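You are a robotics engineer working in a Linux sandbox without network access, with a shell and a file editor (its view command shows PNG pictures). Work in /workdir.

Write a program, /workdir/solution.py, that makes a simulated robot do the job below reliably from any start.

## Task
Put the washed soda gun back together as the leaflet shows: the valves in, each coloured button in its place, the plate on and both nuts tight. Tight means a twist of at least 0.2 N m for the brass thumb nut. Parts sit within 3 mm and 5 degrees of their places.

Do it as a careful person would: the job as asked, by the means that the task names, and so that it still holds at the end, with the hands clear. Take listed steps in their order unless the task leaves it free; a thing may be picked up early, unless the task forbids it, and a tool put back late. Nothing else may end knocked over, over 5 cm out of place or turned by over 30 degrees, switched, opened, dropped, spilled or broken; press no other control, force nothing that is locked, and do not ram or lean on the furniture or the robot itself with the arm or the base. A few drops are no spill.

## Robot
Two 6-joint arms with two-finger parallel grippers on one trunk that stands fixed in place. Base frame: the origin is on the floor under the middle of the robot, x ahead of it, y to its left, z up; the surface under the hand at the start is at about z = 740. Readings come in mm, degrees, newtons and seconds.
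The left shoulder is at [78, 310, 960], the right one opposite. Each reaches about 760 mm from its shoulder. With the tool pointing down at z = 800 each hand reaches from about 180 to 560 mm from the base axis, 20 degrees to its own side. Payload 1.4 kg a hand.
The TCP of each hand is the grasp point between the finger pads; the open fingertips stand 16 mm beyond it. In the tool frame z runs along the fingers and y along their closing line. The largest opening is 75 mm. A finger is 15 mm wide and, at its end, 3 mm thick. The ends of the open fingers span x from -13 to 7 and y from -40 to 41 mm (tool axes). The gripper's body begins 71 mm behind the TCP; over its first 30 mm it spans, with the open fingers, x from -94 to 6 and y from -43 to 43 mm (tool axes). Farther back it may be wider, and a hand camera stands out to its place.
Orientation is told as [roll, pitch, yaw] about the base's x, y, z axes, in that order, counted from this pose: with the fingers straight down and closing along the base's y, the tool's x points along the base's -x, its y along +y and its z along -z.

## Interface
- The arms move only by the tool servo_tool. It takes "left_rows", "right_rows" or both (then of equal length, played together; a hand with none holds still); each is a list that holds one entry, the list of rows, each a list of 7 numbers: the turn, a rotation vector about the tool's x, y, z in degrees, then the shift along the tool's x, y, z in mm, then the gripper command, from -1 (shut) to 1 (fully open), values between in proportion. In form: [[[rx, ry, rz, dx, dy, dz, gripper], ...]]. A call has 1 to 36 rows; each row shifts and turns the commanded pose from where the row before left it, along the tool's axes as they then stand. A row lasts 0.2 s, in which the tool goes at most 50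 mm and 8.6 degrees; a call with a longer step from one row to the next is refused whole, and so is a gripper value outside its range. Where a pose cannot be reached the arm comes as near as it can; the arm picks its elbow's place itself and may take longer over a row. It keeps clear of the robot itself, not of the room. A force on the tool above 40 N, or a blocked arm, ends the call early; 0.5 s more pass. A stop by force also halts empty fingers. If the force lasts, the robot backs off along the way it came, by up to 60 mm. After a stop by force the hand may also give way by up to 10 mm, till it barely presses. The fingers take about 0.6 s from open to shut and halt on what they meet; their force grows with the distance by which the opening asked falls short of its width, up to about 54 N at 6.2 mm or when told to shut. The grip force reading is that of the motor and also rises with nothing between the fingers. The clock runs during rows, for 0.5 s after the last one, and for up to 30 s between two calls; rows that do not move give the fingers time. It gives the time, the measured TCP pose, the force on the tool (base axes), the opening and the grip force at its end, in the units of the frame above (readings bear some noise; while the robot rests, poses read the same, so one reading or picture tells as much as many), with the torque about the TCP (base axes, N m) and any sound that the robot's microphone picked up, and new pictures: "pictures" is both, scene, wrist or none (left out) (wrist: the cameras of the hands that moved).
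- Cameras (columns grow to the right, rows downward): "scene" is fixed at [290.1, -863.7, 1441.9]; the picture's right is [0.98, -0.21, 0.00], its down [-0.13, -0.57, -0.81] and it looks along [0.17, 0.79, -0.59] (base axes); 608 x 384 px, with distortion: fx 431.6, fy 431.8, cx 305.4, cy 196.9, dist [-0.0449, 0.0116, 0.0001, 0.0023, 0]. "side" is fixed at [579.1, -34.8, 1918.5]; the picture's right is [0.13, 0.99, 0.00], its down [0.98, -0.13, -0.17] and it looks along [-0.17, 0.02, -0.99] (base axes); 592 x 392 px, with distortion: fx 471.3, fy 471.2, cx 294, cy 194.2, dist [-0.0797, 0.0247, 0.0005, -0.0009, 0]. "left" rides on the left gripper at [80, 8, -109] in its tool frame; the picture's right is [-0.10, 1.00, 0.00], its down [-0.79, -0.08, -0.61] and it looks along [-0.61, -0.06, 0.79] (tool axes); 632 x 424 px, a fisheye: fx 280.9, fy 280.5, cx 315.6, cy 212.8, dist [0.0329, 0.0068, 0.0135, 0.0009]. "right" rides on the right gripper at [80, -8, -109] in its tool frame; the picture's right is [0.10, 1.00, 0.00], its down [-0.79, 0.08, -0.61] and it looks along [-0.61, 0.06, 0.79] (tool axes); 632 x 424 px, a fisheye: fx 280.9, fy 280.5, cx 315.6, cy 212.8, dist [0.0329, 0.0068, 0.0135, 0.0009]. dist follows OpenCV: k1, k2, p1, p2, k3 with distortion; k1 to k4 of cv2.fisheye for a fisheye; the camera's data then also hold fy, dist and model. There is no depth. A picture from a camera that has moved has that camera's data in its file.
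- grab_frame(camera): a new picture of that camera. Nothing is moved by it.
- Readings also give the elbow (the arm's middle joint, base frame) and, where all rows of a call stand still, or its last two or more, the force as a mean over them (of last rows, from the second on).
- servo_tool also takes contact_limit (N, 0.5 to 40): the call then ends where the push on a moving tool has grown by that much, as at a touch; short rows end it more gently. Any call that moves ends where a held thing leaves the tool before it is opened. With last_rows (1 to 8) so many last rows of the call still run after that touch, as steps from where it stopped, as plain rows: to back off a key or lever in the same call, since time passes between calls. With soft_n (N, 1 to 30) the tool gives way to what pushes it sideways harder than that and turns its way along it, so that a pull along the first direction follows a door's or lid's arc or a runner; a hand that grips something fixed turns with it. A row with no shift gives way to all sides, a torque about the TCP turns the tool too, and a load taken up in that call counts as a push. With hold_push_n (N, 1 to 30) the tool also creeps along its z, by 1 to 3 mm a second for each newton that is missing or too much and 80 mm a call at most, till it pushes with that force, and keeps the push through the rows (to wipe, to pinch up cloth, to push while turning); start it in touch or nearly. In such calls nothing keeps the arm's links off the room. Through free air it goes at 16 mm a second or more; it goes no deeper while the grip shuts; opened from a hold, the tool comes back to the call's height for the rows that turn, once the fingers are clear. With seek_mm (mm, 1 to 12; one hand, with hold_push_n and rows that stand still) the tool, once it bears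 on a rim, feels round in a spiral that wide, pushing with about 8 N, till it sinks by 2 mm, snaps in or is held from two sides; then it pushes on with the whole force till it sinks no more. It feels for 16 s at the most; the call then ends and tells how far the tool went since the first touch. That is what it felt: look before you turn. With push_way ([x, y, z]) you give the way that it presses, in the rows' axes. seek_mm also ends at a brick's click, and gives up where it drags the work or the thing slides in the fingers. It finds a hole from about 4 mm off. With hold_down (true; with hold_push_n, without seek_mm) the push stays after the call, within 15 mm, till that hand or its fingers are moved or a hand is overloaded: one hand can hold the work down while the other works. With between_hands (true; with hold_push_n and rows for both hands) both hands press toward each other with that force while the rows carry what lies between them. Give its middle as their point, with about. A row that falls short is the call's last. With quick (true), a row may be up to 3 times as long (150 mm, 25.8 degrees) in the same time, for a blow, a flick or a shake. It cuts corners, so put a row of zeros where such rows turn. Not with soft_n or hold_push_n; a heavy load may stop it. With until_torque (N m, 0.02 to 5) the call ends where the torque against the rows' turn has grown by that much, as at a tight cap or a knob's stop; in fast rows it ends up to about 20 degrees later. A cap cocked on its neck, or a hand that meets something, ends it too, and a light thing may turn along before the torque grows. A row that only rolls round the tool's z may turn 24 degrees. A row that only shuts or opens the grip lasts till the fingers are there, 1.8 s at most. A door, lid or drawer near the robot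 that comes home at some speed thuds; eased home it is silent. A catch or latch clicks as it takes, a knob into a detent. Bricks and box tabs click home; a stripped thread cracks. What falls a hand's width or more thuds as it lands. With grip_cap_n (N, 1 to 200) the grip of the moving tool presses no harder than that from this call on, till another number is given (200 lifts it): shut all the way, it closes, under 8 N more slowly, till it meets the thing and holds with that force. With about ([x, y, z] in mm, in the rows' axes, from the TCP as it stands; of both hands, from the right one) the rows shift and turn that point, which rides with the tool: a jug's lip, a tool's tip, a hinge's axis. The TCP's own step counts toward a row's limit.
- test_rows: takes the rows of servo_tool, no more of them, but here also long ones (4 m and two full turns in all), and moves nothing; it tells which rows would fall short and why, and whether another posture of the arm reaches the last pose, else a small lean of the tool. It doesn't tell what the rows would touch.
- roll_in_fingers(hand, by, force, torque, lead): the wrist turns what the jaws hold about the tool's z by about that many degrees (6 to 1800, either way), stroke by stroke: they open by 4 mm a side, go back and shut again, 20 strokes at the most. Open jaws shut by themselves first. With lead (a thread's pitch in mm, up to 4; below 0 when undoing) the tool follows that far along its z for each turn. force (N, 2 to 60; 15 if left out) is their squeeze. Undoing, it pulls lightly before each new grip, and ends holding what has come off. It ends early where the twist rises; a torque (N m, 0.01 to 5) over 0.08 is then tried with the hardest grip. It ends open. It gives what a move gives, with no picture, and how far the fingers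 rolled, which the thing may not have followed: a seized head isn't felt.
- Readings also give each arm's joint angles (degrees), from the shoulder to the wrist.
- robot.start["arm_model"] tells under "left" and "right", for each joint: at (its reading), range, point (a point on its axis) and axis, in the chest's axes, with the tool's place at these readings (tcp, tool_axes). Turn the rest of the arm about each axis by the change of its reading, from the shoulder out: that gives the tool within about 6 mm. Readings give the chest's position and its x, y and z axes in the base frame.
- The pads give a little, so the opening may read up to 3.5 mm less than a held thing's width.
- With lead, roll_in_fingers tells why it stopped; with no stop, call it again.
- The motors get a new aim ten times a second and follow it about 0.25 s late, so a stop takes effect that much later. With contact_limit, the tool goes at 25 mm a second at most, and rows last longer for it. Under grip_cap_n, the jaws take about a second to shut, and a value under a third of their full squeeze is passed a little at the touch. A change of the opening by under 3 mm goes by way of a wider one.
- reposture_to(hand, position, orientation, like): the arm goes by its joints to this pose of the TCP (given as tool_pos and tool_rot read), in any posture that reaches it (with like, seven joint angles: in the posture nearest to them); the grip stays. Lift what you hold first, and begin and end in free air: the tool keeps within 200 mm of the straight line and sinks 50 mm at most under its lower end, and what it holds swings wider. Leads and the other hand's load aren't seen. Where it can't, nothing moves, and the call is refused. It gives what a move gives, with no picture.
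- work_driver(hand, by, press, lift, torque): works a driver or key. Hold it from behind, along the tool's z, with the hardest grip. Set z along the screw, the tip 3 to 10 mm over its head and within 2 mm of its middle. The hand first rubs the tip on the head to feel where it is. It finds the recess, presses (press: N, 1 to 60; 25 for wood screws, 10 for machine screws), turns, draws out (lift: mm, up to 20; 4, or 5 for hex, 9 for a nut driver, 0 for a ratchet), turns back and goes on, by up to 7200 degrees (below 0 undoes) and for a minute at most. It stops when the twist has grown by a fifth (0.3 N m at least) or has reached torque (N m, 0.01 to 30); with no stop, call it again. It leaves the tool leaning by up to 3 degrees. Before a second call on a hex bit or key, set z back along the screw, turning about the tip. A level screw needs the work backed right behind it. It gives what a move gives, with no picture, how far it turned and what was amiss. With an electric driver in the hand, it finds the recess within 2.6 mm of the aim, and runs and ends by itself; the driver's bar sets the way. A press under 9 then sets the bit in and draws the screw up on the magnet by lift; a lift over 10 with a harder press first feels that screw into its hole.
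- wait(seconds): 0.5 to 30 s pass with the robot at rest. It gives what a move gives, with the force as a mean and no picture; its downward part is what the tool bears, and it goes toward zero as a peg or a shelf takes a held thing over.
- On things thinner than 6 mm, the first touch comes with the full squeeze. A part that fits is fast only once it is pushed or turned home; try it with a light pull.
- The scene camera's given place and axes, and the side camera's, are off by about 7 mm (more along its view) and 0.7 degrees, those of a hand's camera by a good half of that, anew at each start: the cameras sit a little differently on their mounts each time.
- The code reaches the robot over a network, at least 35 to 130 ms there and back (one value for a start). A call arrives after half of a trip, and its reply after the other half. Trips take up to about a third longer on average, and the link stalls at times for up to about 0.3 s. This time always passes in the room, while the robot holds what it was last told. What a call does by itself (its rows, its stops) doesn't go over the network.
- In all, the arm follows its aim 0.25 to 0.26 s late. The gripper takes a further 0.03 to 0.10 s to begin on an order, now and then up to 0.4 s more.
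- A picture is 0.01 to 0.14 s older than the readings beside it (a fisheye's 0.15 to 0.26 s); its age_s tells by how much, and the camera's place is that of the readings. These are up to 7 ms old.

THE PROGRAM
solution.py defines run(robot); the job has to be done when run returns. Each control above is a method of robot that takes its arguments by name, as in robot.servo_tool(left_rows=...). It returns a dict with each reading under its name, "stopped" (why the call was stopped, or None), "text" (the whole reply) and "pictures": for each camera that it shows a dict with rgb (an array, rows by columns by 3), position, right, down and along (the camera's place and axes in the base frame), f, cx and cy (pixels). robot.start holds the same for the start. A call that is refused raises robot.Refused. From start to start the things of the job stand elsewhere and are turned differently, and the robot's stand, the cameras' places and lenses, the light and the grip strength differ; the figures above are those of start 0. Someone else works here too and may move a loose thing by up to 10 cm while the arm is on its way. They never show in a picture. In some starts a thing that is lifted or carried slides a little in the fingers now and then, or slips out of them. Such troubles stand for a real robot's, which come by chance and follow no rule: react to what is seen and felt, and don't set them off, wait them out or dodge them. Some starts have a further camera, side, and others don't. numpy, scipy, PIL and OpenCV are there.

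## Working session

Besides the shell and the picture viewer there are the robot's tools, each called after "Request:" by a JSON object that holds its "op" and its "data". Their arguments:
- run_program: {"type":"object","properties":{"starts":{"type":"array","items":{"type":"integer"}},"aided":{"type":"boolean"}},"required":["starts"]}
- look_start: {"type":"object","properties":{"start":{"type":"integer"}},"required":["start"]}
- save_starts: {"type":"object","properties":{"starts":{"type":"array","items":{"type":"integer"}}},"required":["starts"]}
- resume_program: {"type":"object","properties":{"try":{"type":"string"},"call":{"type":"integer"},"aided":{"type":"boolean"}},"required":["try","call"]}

Start 0 reads:
clock: 0.0
left_tool_pos: [275.7, 443.8, 1007.9]
left_tool_rot: [0.7, 0.0, 0.2]
left_contact_force: [0.2, -1.4, -0.1]
left_moment: [0.0, 0.02, 0.01]
left_width: 75.0
left_grasp_force: 0.1
left_joint angles: [-28.6, 5.4, 0.0, 92.6, 81.7, 90.6, -28.5]
left_elbow: [100.3, 320.5, 1222.2]
right_tool_pos: [301.9, -140.1, 1010.0]
right_tool_rot: [0.1, 0.2, 0.1]
right_contact_force: [-0.2, -0.2, 0.5]
right_moment: [0.0, -0.01, 0.0]
right_width: 75.0
right_grasp_force: 0.0
right_joint angles: [29.2, 12.7, 0.0, 83.6, 83.8, 89.8, 29.0]
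right_elbow: [126.0, -261.3, 1215.5]
chest position: [-0.4, -0.1, 959.9]
chest axes: [[1.0, -0.0004, 0.0], [0.0004, 1.0, 0.0], [0.0, 0.0, 1.0]]
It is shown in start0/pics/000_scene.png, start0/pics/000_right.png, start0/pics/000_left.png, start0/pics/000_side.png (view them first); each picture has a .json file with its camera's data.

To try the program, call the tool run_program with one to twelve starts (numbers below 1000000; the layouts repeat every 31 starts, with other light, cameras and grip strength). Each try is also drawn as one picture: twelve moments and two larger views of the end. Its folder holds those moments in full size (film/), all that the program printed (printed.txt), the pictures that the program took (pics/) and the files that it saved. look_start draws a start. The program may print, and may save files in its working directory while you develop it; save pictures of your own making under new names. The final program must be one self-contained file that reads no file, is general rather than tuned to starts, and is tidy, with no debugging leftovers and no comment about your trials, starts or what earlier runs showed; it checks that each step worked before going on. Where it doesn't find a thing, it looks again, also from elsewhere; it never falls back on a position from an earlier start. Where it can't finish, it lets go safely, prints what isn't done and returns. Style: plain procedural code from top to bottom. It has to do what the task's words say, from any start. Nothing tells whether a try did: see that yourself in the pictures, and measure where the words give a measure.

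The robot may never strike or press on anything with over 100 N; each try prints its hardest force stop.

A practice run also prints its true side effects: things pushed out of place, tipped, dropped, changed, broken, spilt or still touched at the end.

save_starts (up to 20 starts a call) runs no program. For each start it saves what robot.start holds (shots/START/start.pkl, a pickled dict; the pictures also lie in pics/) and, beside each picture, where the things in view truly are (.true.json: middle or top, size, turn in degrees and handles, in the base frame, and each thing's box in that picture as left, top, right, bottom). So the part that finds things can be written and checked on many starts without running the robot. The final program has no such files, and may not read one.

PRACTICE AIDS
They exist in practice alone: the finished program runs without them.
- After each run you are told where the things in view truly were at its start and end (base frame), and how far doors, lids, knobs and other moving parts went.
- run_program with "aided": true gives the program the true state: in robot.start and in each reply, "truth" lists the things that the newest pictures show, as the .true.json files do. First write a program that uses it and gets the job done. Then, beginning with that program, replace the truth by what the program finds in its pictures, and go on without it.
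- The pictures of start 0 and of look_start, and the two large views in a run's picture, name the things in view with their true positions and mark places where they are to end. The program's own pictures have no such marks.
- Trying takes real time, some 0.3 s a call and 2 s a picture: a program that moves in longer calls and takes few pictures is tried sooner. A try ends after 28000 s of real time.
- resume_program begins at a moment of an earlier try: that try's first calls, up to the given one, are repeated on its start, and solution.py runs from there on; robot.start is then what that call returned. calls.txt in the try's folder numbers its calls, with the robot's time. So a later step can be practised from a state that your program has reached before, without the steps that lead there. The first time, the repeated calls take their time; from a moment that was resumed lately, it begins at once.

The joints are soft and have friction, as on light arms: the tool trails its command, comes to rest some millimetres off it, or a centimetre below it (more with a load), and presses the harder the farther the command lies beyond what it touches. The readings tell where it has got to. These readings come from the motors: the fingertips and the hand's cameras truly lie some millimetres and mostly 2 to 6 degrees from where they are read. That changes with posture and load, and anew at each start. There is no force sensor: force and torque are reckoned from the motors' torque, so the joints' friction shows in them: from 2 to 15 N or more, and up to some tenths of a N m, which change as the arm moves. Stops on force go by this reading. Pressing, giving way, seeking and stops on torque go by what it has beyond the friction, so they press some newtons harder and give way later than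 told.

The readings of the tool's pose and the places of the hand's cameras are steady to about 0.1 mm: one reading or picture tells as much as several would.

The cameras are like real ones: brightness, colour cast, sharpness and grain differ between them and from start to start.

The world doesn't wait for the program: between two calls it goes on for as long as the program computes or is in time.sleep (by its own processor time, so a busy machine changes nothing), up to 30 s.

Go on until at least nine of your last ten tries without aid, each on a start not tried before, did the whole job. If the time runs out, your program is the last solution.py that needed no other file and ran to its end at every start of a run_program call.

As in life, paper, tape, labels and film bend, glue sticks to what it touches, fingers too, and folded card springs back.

```bash
cd /workdir; ls -laR . | head -100; nproc; free -g; python3 -c "import cv2, scipy, numpy; print(cv2.__version__, scipy.__version__, numpy.__version__)"; pip list 2>/dev/null
```

```text
.:
total 16
drwxr-xr-x  4 agent agent 4096 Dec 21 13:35 .
drwxr-xr-x 22 root  root  4096 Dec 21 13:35 ..
drwxr-xr-x  2 agent agent 4096 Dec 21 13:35 pics
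drwxr-xr-x  3 agent agent 4096 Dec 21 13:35 start0

./pics:
total 8
drwxr-xr-x 2 agent agent 4096 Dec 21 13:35 .
drwxr-xr-x 4 agent agent 4096 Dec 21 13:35 ..

./start0:
total 12
drwxr-xr-x 3 agent agent 4096 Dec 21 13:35 .
drwxr-xr-x 4 agent agent 4096 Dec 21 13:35 ..
drwxr-xr-x 2 agent agent 4096 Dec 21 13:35 pics

./start0/pics:
total 1344
drwxr-xr-x 2 agent agent   4096 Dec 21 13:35 .
drwxr-xr-x 3 agent agent   4096 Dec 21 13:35 ..
-rw-r--r-- 1 agent agent    271 Jan  1  1970 000_left.json
-rw-r--r-- 1 agent agent 351059 Jan  1  1970 000_left.png
-rw-r--r-- 1 agent agent    272 Jan  1  1970 000_right.json
-rw-r--r-- 1 agent agent 356716 Jan  1  1970 000_right.png
-rw-r--r-- 1 agent agent    274 Jan  1  1970 000_scene.json
-rw-r--r-- 1 agent agent 332407 Jan  1  1970 000_scene.png
-rw-r--r-- 1 agent agent    274 Jan  1  1970 000_side.json
-rw-r--r-- 1 agent agent 301316 Jan  1  1970 000_side.png
2
               total        used        free      shared  buff/cache   available
Mem:               3           0           3           0           0           3
Swap:              0           0           0
4.12.0 1.16.1 2.3.5
```

View /workdir/start0/pics/000_scene.png

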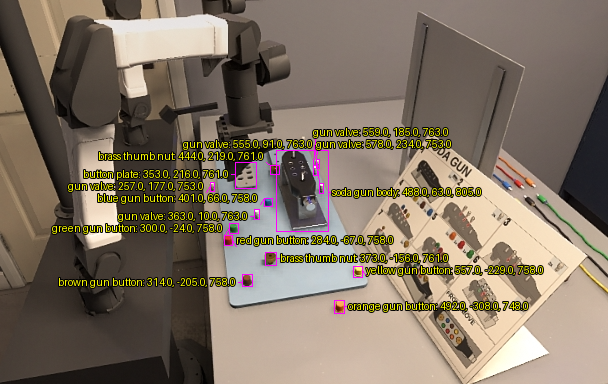

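View /workdir/start0/pics/000_right.png

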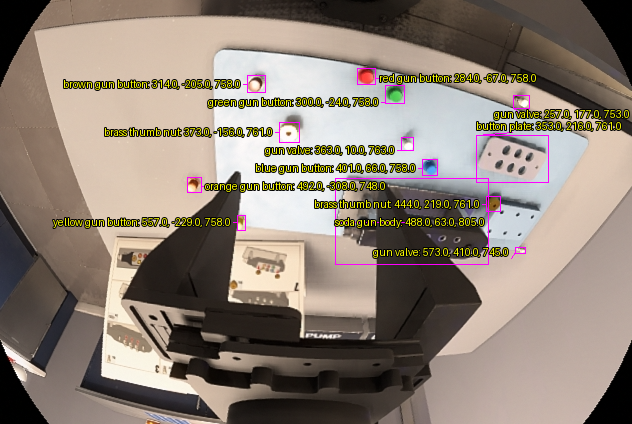

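View /workdir/start0/pics/000_left.png

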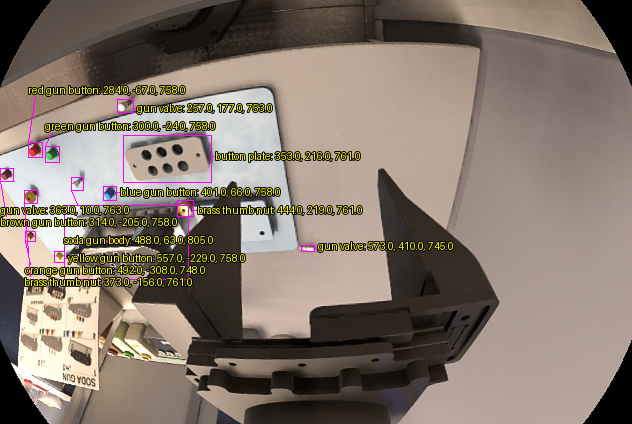

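View /workdir/start0/pics/000_side.png

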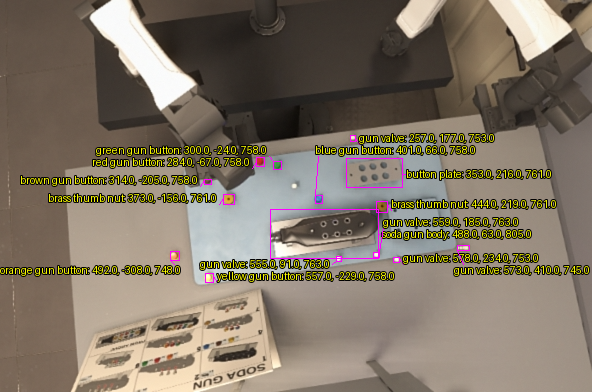

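Request:
{"op": "save_starts", "data": {"starts": [0,1,2,3,4,5,6,7,8,9,10,11,12,13,14,15,16,17,18,19]}}

```text
shots/0: start.pkl, pics/000_scene.true.json, pics/000_right.true.json, pics/000_left.true.json, pics/000_side.true.json
shots/1: start.pkl, pics/000_scene.true.json, pics/000_right.true.json, pics/000_left.true.json, pics/000_side.true.json
shots/2: start.pkl, pics/000_scene.true.json, pics/000_right.true.json, pics/000_left.true.json, pics/000_side.true.json
shots/3: start.pkl, pics/000_scene.true.json, pics/000_right.true.json, pics/000_left.true.json, pics/000_side.true.json
shots/4: start.pkl, pics/000_scene.true.json, pics/000_right.true.json, pics/000_left.true.json, pics/000_side.true.json
shots/5: start.pkl, pics/000_scene.true.json, pics/000_right.true.json, pics/000_left.true.json, pics/000_side.true.json
shots/6: start.pkl, pics/000_scene.true.json, pics/000_right.true.json, pics/000_left.true.json, pics/000_side.true.json
shots/7: start.pkl, pics/000_scene.true.json, pics/000_right.true.json, pics/000_left.true.json, pics/000_side.true.json
shots/8: start.pkl, pics/000_scene.true.json, pics/000_right.true.json, pics/000_left.true.json, pics/000_side.true.json
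shots/9: start.pkl, pics/000_scene.true.json, pics/000_right.true.json, pics/000_left.true.json, pics/000_side.true.json
shots/10: start.pkl, pics/000_scene.true.json, pics/000_right.true.json, pics/000_left.true.json, pics/000_side.true.json
shots/11: start.pkl, pics/000_scene.true.json, pics/000_right.true.json, pics/000_left.true.json, pics/000_side.true.json
shots/12: start.pkl, pics/000_scene.true.json, pics/000_right.true.json, pics/000_left.true.json, pics/000_side.true.json
shots/13: start.pkl, pics/000_scene.true.json, pics/000_right.true.json, pics/000_left.true.json, pics/000_side.true.json
shots/14: start.pkl, pics/000_scene.true.json, pics/000_right.true.json, pics/000_left.true.json, pics/000_side.true.json
shots/15: start.pkl, pics/000_scene.true.json, pics/000_right.true.json, pics/000_left.true.json, pics/000_side.true.json
shots/16: start.pkl, pics/000_scene.true.json, pics/000_right.true.json, pics/000_left.true.json, pics/000_side.true.json
shots/17: start.pkl, pics/000_scene.true.json, pics/000_right.true.json, pics/000_left.true.json, pics/000_side.true.json
shots/18: start.pkl, pics/000_scene.true.json, pics/000_right.true.json, pics/000_left.true.json, pics/000_side.true.json
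shots/19: start.pkl, pics/000_scene.true.json, pics/000_right.true.json, pics/000_left.true.json, pics/000_side.true.json
```

```bash
cd /workdir; cat start0/pics/*.json; python3 --version; which gcc g++ cc; python3 -c "import matplotlib; print('mpl')"; python3 -c "import torch"; python3 -c "import sklearn"; python3 -c "import mujoco"
```

```text
{"position": [196.5, 449.9, 1117.7], "right": [0.0947, 0.9954, 0.0123], "down": [0.7874, -0.0825, 0.6108], "along": [0.609, -0.0481, -0.7917], "f": 280.9, "cx": 315.6, "cy": 212.8, "fy": 280.5, "dist": [0.0329, 0.0068, 0.0135, 0.0009], "model": "fisheye", "age_s": 0.207}{"position": [222.1, -147.9, 1119.4], "right": [-0.0986, 0.9951, 0.0027], "down": [0.7888, 0.0764, 0.6098], "along": [0.6067, 0.0622, -0.7925], "f": 280.9, "cx": 315.6, "cy": 212.8, "fy": 280.5, "dist": [0.0329, 0.0068, 0.0135, 0.0009], "model": "fisheye", "age_s": 0.206}{"position": [290.1, -863.7, 1441.9], "right": [0.9768, -0.2142, 0.0], "down": [-0.1255, -0.5724, -0.8103], "along": [0.1736, 0.7915, -0.586], "f": 431.6, "cx": 305.4, "cy": 196.9, "fy": 431.8, "dist": [-0.0449, 0.0116, 0.0001, 0.0023, 0], "model": "radial", "age_s": 0.128}{"position": [579.1, -34.8, 1918.5], "right": [0.1348, 0.9909, 0.0], "down": [0.9768, -0.1329, -0.1679], "along": [-0.1664, 0.0226, -0.9858], "f": 471.3, "cx": 294.0, "cy": 194.2, "fy": 471.2, "dist": [-0.0797, 0.0247, 0.0005, -0.0009, 0], "model": "radial", "age_s": 0.101}Python 3.13.15which: no gcc in (/usr/local/sbin:/usr/local/bin:/usr/sbin:/usr/bin:/sbin:/bin)
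which: no g++ in (/usr/local/sbin:/usr/local/bin:/usr/sbin:/usr/bin:/sbin:/bin)
which: no cc in (/usr/local/sbin:/usr/local/bin:/usr/sbin:/usr/bin:/sbin:/bin)
Traceback (most recent call last):
  File "<string>", line 1, in <module>
    import matplotlib; print('mpl')
    ^^^^^^^^^^^^^^^^^
ModuleNotFoundError: No module named 'matplotlib'
Traceback (most recent call last):
  File "<string>", line 1, in <module>
    import torch
ModuleNotFoundError: No module named 'torch'
Traceback (most recent call last):
  File "<string>", line 1, in <module>
    import sklearn
ModuleNotFoundError: No module named 'sklearn'
```

Request:
{"op": "save_starts", "data": {"starts": [20,21,22,23,24,25,26,27,28,29,30,31,32,33]}}

```text
shots/20: start.pkl, pics/000_scene.true.json, pics/000_right.true.json, pics/000_left.true.json, pics/000_side.true.json
shots/21: start.pkl, pics/000_scene.true.json, pics/000_right.true.json, pics/000_left.true.json, pics/000_side.true.json
shots/22: start.pkl, pics/000_scene.true.json, pics/000_right.true.json, pics/000_left.true.json, pics/000_side.true.json
shots/23: start.pkl, pics/000_scene.true.json, pics/000_right.true.json, pics/000_left.true.json, pics/000_side.true.json
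shots/24: start.pkl, pics/000_scene.true.json, pics/000_right.true.json, pics/000_left.true.json, pics/000_side.true.json
shots/25: start.pkl, pics/000_scene.true.json, pics/000_right.true.json, pics/000_left.true.json, pics/000_side.true.json
shots/26: start.pkl, pics/000_scene.true.json, pics/000_right.true.json, pics/000_left.true.json, pics/000_side.true.json
shots/27: start.pkl, pics/000_scene.true.json, pics/000_right.true.json, pics/000_left.true.json, pics/000_side.true.json
shots/28: start.pkl, pics/000_scene.true.json, pics/000_right.true.json, pics/000_left.true.json, pics/000_side.true.json
shots/29: start.pkl, pics/000_scene.true.json, pics/000_right.true.json, pics/000_left.true.json, pics/000_side.true.json
shots/30: start.pkl, pics/000_scene.true.json, pics/000_right.true.json, pics/000_left.true.json, pics/000_side.true.json
shots/31: start.pkl, pics/000_scene.true.json, pics/000_right.true.json, pics/000_left.true.json, pics/000_side.true.json
shots/32: start.pkl, pics/000_scene.true.json, pics/000_right.true.json, pics/000_left.true.json, pics/000_side.true.json
shots/33: start.pkl, pics/000_scene.true.json, pics/000_right.true.json, pics/000_left.true.json, pics/000_side.true.json
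```

```bash
cd /workdir; ls shots/0 shots/0/pics; cat shots/0/pics/000_side.true.json; python3 -c "
import pickle
s=pickle.load(open('shots/0/start.pkl','rb'))
for k,v in s.items():
    if k=='pictures':
        for c,p in v.items(): print(c,{a:(b if a!='rgb' else b.shape) for a,b in p.items()})
    else: print(k,':',v)
"
```

```text
shots/0:
pics
start.pkl

shots/0/pics:
000_left.json
000_left.png
000_left.true.json
000_right.json
000_right.png
000_right.true.json
000_scene.json
000_scene.png
000_scene.true.json
000_side.json
000_side.png
000_side.true.json
{"time_s": 0.0, "things": [{"name": "soda gun body", "centre": [488.0, 63.0, 805.0], "size": [254.0, 90.0, 110.0], "yaw": -90.0, "tilt": 0, "foot_top_z": [750.0, 860.0], "box": [270, 209, 378, 258]}, {"name": "gun valve", "centre": [257.0, 177.0, 753.0], "size": [12.0, 12.0, 27.0], "yaw": 56.0, "tilt": 0, "foot_top_z": [740.0, 767.0], "box": [350, 135, 355, 141]}, {"name": "blue gun button", "centre": [401.0, 66.0, 758.0], "size": [21.0, 21.0, 17.0], "yaw": 94.0, "tilt": 0, "foot_top_z": [750.0, 767.0], "box": [315, 195, 322, 203]}, {"name": "gun valve", "centre": [578.0, 234.0, 753.0], "size": [12.0, 12.0, 27.0], "yaw": -150.0, "tilt": 0, "foot_top_z": [740.0, 767.0], "box": [393, 257, 399, 262]}, {"name": "brown gun button", "centre": [314.0, -205.0, 758.0], "size": [21.0, 21.0, 17.0], "yaw": 45.0, "tilt": 0, "foot_top_z": [750.0, 767.0], "box": [204, 179, 211, 184]}, {"name": "gun valve", "centre": [555.0, 91.0, 763.0], "size": [12.0, 12.0, 27.0], "yaw": -11.0, "tilt": 0, "foot_top_z": [750.0, 777.0], "box": [336, 256, 341, 261]}, {"name": "yellow gun button", "centre": [557.0, -229.0, 758.0], "size": [21.0, 21.0, 17.0], "yaw": 128.0, "tilt": 0, "foot_top_z": [750.0, 767.0], "box": [205, 273, 213, 282]}, {"name":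 "gun valve", "centre": [573.0, 410.0, 745.0], "size": [12.0, 12.0, 27.0], "yaw": -5.0, "tilt": 83, "foot_top_z": [736.0, 754.0], "box": [457, 245, 469, 250]}, {"name": "green gun button", "centre": [300.0, -24.0, 758.0], "size": [21.0, 21.0, 17.0], "yaw": 55.0, "tilt": 0, "foot_top_z": [750.0, 767.0], "box": [273, 161, 281, 169]}, {"name": "gun valve", "centre": [363.0, 10.0, 763.0], "size": [12.0, 12.0, 27.0], "yaw": 171.0, "tilt": 0, "foot_top_z": [750.0, 777.0]}, {"name": "red gun button", "centre": [284.0, -67.0, 758.0], "size": [21.0, 21.0, 17.0], "yaw": 156.0, "tilt": 0, "foot_top_z": [750.0, 767.0], "box": [256, 157, 264, 166]}, {"name": "gun valve", "centre": [559.0, 185.0, 763.0], "size": [12.0, 12.0, 27.0], "yaw": 4.0, "tilt": 0, "foot_top_z": [750.0, 777.0], "box": [373, 252, 379, 257]}, {"name": "orange gun button", "centre": [492.0, -308.0, 748.0], "size": [21.0, 21.0, 17.0], "yaw": 2.0, "tilt": 0, "foot_top_z": [740.0, 757.0], "box": [170, 251, 179, 260]}, {"name": "button plate", "centre": [353.0, 216.0, 761.0], "size": [138.0, 58.0, 5.0], "yaw": -90.0, "tilt": 0, "foot_top_z": [759.0, 764.0], "box": [346, 158, 402, 187]}, {"name": "brass thumb nut", "centre": [444.0, 219.0, 761.0], "size": [26.0, 25.0, 22.0], "yaw": -23.0, "tilt": 0, "foot_top_z": [750.0, 772.0], "box": [376, 201, 387, 212]}, {"name": "brass thumb nut", "centre": [373.0, -156.0, 761.0], "size": [26.0, 25.0, 22.0], "yaw": -133.0, "tilt": 0, "foot_top_z": [750.0, 772.0], "box": [223, 194, 234, 204]}]}stopped : None
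text : clock: 0.0
left_tool_pos: [275.7, 443.8, 1007.9]
left_tool_rot: [0.7, 0.0, 0.2]
left_contact_force: [0.2, -1.4, -0.1]
left_moment: [0.0, 0.02, 0.01]
left_width: 75.0
left_grasp_force: 0.1
left_joint angles: [-28.6, 5.4, 0.0, 92.6, 81.7, 90.6, -28.5]
left_elbow: [100.3, 320.5, 1222.2]
right_tool_pos: [301.9, -140.1, 1010.0]
right_tool_rot: [0.1, 0.2, 0.1]
right_contact_force: [-0.2, -0.2, 0.5]
right_moment: [0.0, -0.01, 0.0]
right_width: 75.0
right_grasp_force: 0.0
right_joint angles: [29.2, 12.7, 0.0, 83.6, 83.8, 89.8, 29.0]
right_elbow: [126.0, -261.3, 1215.5]
chest position: [-0.4, -0.1, 959.9]
chest axes: [[1.0, -0.0004, 0.0], [0.0004, 1.0, 0.0], [0.0, 0.0, 1.0]]
clock : 0.0
left_tool_pos : [275.7, 443.8, 1007.9]
left_tool_rot : [0.7, 0.0, 0.2]
left_contact_force : [0.2, -1.4, -0.1]
left_moment : [0.0, 0.02, 0.01]
left_width : 75.0
left_grasp_force : 0.1
left_joint angles : [-28.6, 5.4, 0.0, 92.6, 81.7, 90.6, -28.5]
left_elbow : [100.3, 320.5, 1222.2]
right_tool_pos : [301.9, -140.1, 1010.0]
right_tool_rot : [0.1, 0.2, 0.1]
right_contact_force : [-0.2, -0.2, 0.5]
right_moment : [0.0, -0.01, 0.0]
right_width : 75.0
right_grasp_force : 0.0
right_joint angles : [29.2, 12.7, 0.0, 83.6, 83.8, 89.8, 29.0]
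right_elbow : [126.0, -261.3, 1215.5]
chest position : [-0.4, -0.1, 959.9]
chest axes : [[1.0, -0.0004, 0.0], [0.0004, 1.0, 0.0], [0.0, 0.0, 1.0]]
scene {'position': array([ 290.1, -863.7, 1441.9]), 'right': array([ 0.9768, -0.2142,  0.    ]), 'down': array([-0.1255, -0.5724, -0.8103]), 'along': array([ 0.1736,  0.7915, -0.586 ]), 'f': 431.6, 'cx': 305.4, 'cy': 196.9, 'fy': 431.8, 'dist': array([-0.0449,  0.0116,  0.0001,  0.0023,  0.    ]), 'model': 'radial', 'age_s': 0.128, 'rgb': (384, 608, 3)}
right {'position': array([ 222.1, -147.9, 1119.4]), 'right': array([-0.0986,  0.9951,  0.0027]), 'down': array([0.7888, 0.0764, 0.6098]), 'along': array([ 0.6067,  0.0622, -0.7925]), 'f': 280.9, 'cx': 315.6, 'cy': 212.8, 'fy': 280.5, 'dist': array([0.0329, 0.0068, 0.0135, 0.0009]), 'model': 'fisheye', 'age_s': 0.206, 'rgb': (424, 632, 3)}
left {'position': array([ 196.5,  449.9, 1117.7]), 'right': array([0.0947, 0.9954, 0.0123]), 'down': array([ 0.7874, -0.0825,  0.6108]), 'along': array([ 0.609 , -0.0481, -0.7917]), 'f': 280.9, 'cx': 315.6, 'cy': 212.8, 'fy': 280.5, 'dist': array([0.0329, 0.0068, 0.0135, 0.0009]), 'model': 'fisheye', 'age_s': 0.207, 'rgb': (424, 632, 3)}
side {'position': array([ 579.1,  -34.8, 1918.5]), 'right': array([0.1348, 0.9909, 0.    ]), 'down': array([ 0.9768, -0.1329, -0.1679]), 'along': array([-0.1664,  0.0226, -0.9858]), 'f': 471.3, 'cx': 294.0, 'cy': 194.2, 'fy': 471.2, 'dist': array([-0.0797,  0.0247,  0.0005, -0.0009,  0.    ]), 'model': 'radial', 'age_s': 0.101, 'rgb': (392, 592, 3)}
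arm_model : {'left': {'at': [-28.64, 5.39, 0.0, 92.6, 81.73, 90.62, -28.45], 'range': [[-148.0, 173.0], [-88.0, 118.0], [0.0, 0.0], [2.0, 175.0], [-88.0, 88.0], [2.0, 178.0], [-118.0, 118.0]], 'point': [[60.0, 300.0, -40.9], [77.6, 309.6, 0.0], [77.6, 309.6, 0.0], [99.3, 321.4, 262.8], [319.6, 441.7, 288.2], [354.6, 460.9, 214.4], [319.9, 442.4, 178.9]], 'axis': [[0.0, 0.0, -1.0], [-0.4793, 0.8777, 0.0], [0.0, 0.0, 0.0], [-0.4793, 0.8777, 0.0], [-0.4793, 0.8777, 0.0], [0.8776, 0.4793, 0.005], [0.0008, -0.012, 0.9999]], 'slides': [False, False, False, False, False, False, False], 'tcp': [275.8, 443.8, 48.0], 'tool_axes': [[-1.0, -0.0033, 0.0008], [-0.0033, 0.9999, 0.012], [-0.0008, 0.012, -0.9999]]}, 'right': {'at': [29.15, 12.73, 0.0, 83.6, 83.8, 89.81, 29.05], 'range': [[-148.0, 173.0], [-88.0, 118.0], [0.0, 0.0], [2.0, 175.0], [-88.0, 88.0], [2.0, 178.0], [-118.0, 118.0]], 'point': [[60.0, -300.0, -40.9], [77.5, -290.2, 0.0], [77.5, -290.2, 0.0], [128.2, -261.9, 257.5], [346.7, -140.1, 290.1], [381.1, -120.9, 216.1], [346.4, -140.1, 180.9]], 'axis': [[0.0, 0.0, 1.0], [-0.4871, 0.8733, 0.0], [0.0, 0.0, 0.0], [-0.4871, 0.8733, 0.0], [-0.4871, 0.8733, 0.0], [-0.8733, -0.4871, 0.0022], [-0.0036, 0.0019, -1.0]], 'slides': [False, False, False, False, False, False, False], 'tcp': [302.0, -139.9, 50.0], 'tool_axes': [[-1.0, -0.0018, 0.0036], [-0.0018, 1.0, 0.0019], [-0.0036, 0.0019, -1.0]]}}
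```

```bash
cd /workdir; mkdir -p v; cat > mont.py <<'E'
import sys, cv2, numpy as np
def mont(files,cols,out,scale=1.0,labels=None):
    ims=[cv2.imread(f) if isinstance(f,str) else f for f in files]
    h=max(i.shape[0] for i in ims); w=max(i.shape[1] for i in ims)
    rows=(len(ims)+cols-1)//cols
    M=np.zeros((rows*h,cols*w,3),np.uint8)
    for k,i in enumerate(ims):
        r,c=divmod(k,cols); M[r*h:r*h+i.shape[0],c*w:c*w+i.shape[1]]=i
        if labels: cv2.putText(M,str(labels[k]),(c*w+3,r*h+14),0,0.5,(0,255,0),1)
    if scale!=1: M=cv2.resize(M,None,fx=scale,fy=scale,interpolation=cv2.INTER_AREA if scale<1 else cv2.INTER_CUBIC)
    cv2.imwrite(out,M)
E
python3 -c "
from mont import *
mont([f'shots/{i}/pics/000_scene.png' for i in range(9)],3,'v/a.png',1,list(range(9)))
mont([f'shots/{i}/pics/000_side.png' for i in range(9)],3,'v/b.png',1,list(range(9)))
"
python3 - <<'E'
import json,glob,pickle
for i in range(34):
    T={}
    for f in glob.glob(f'shots/{i}/pics/*.true.json'):
        for t in json.load(open(f))['things']:
            T[(t['name'],tuple(t['centre']))]=t
    s=pickle.load(open(f'shots/{i}/start.pkl','rb'))
    print(i,len(T),list(s['pictures']))
    print('   ',' | '.join(f"{t['name'].replace('gun ','').replace(' button','').replace('brass thumb ','')} {int(t['centre'][0])},{int(t['centre'][1])},{int(t['centre'][2])}"+(f" y{int(t['yaw'])} {t['size']}" if 'body' in t['name'] or 'plate' in t['name'] else '')+(f" T{t['tilt']}" if t['tilt'] else '') for k,t in sorted(T.items())))
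E
```

```text
0 16 ['scene', 'right', 'left', 'side']
    blue 401,66,758 | nut 373,-156,761 | nut 444,219,761 | brown 314,-205,758 | button plate 353,216,761 y-90 [138.0, 58.0, 5.0] | green 300,-24,758 | valve 257,177,753 | valve 363,10,763 | valve 555,91,763 | valve 559,185,763 | valve 573,410,745 T83 | valve 578,234,753 | orange 492,-308,748 | red 284,-67,758 | soda body 488,63,805 y-90 [254.0, 90.0, 110.0] | yellow 557,-229,758
1 16 ['scene', 'right', 'left', 'side']
    blue 499,-187,758 | nut 420,-384,751 | nut 482,-395,751 | brown 638,106,748 | button plate 400,155,761 y-90 [138.0, 58.0, 5.0] | green 542,-358,748 | valve 326,105,763 | valve 338,19,763 | valve 349,-88,763 | valve 520,324,763 | valve 590,339,753 | valve 651,-5,753 | orange 356,58,758 | red 457,-189,758 | soda body 543,17,805 y100 [254.0, 90.0, 110.0] | yellow 411,-10,758
2 16 ['scene', 'right', 'left', 'side']
    blue 353,-13,758 | nut 356,-64,761 | nut 455,164,761 | brown 420,-147,758 | button plate 400,305,761 y-90 [138.0, 58.0, 5.0] | green 569,-172,758 | valve 321,137,763 | valve 482,475,763 | valve 591,459,763 | valve 602,124,763 | valve 604,162,763 | valve 634,383,753 | orange 454,87,758 | red 542,-217,748 | soda body 535,153,805 y-90 [254.0, 90.0, 110.0] | yellow 465,-125,758
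3 16 ['scene', 'right', 'left', 'side']
    blue 596,-327,748 | nut 481,-161,761 | nut 542,-335,751 | brown 411,-54,758 | button plate 450,205,761 y-90 [138.0, 58.0, 5.0] | green 434,-165,758 | valve 405,112,763 | valve 481,47,763 | valve 515,138,763 | valve 534,212,763 | valve 658,397,753 | valve 694,98,753 | orange 619,-302,749 T95 | red 335,-162,748 T180 | soda body 585,53,805 y-90 [254.0, 90.0, 110.0] | yellow 371,37,758
4 16 ['scene', 'right', 'left', 'side']Traceback (most recent call last):
  File "<stdin>", line 9, in <module>
  File "<stdin>", line 9, in <genexpr>
KeyError: 'tilt'
```

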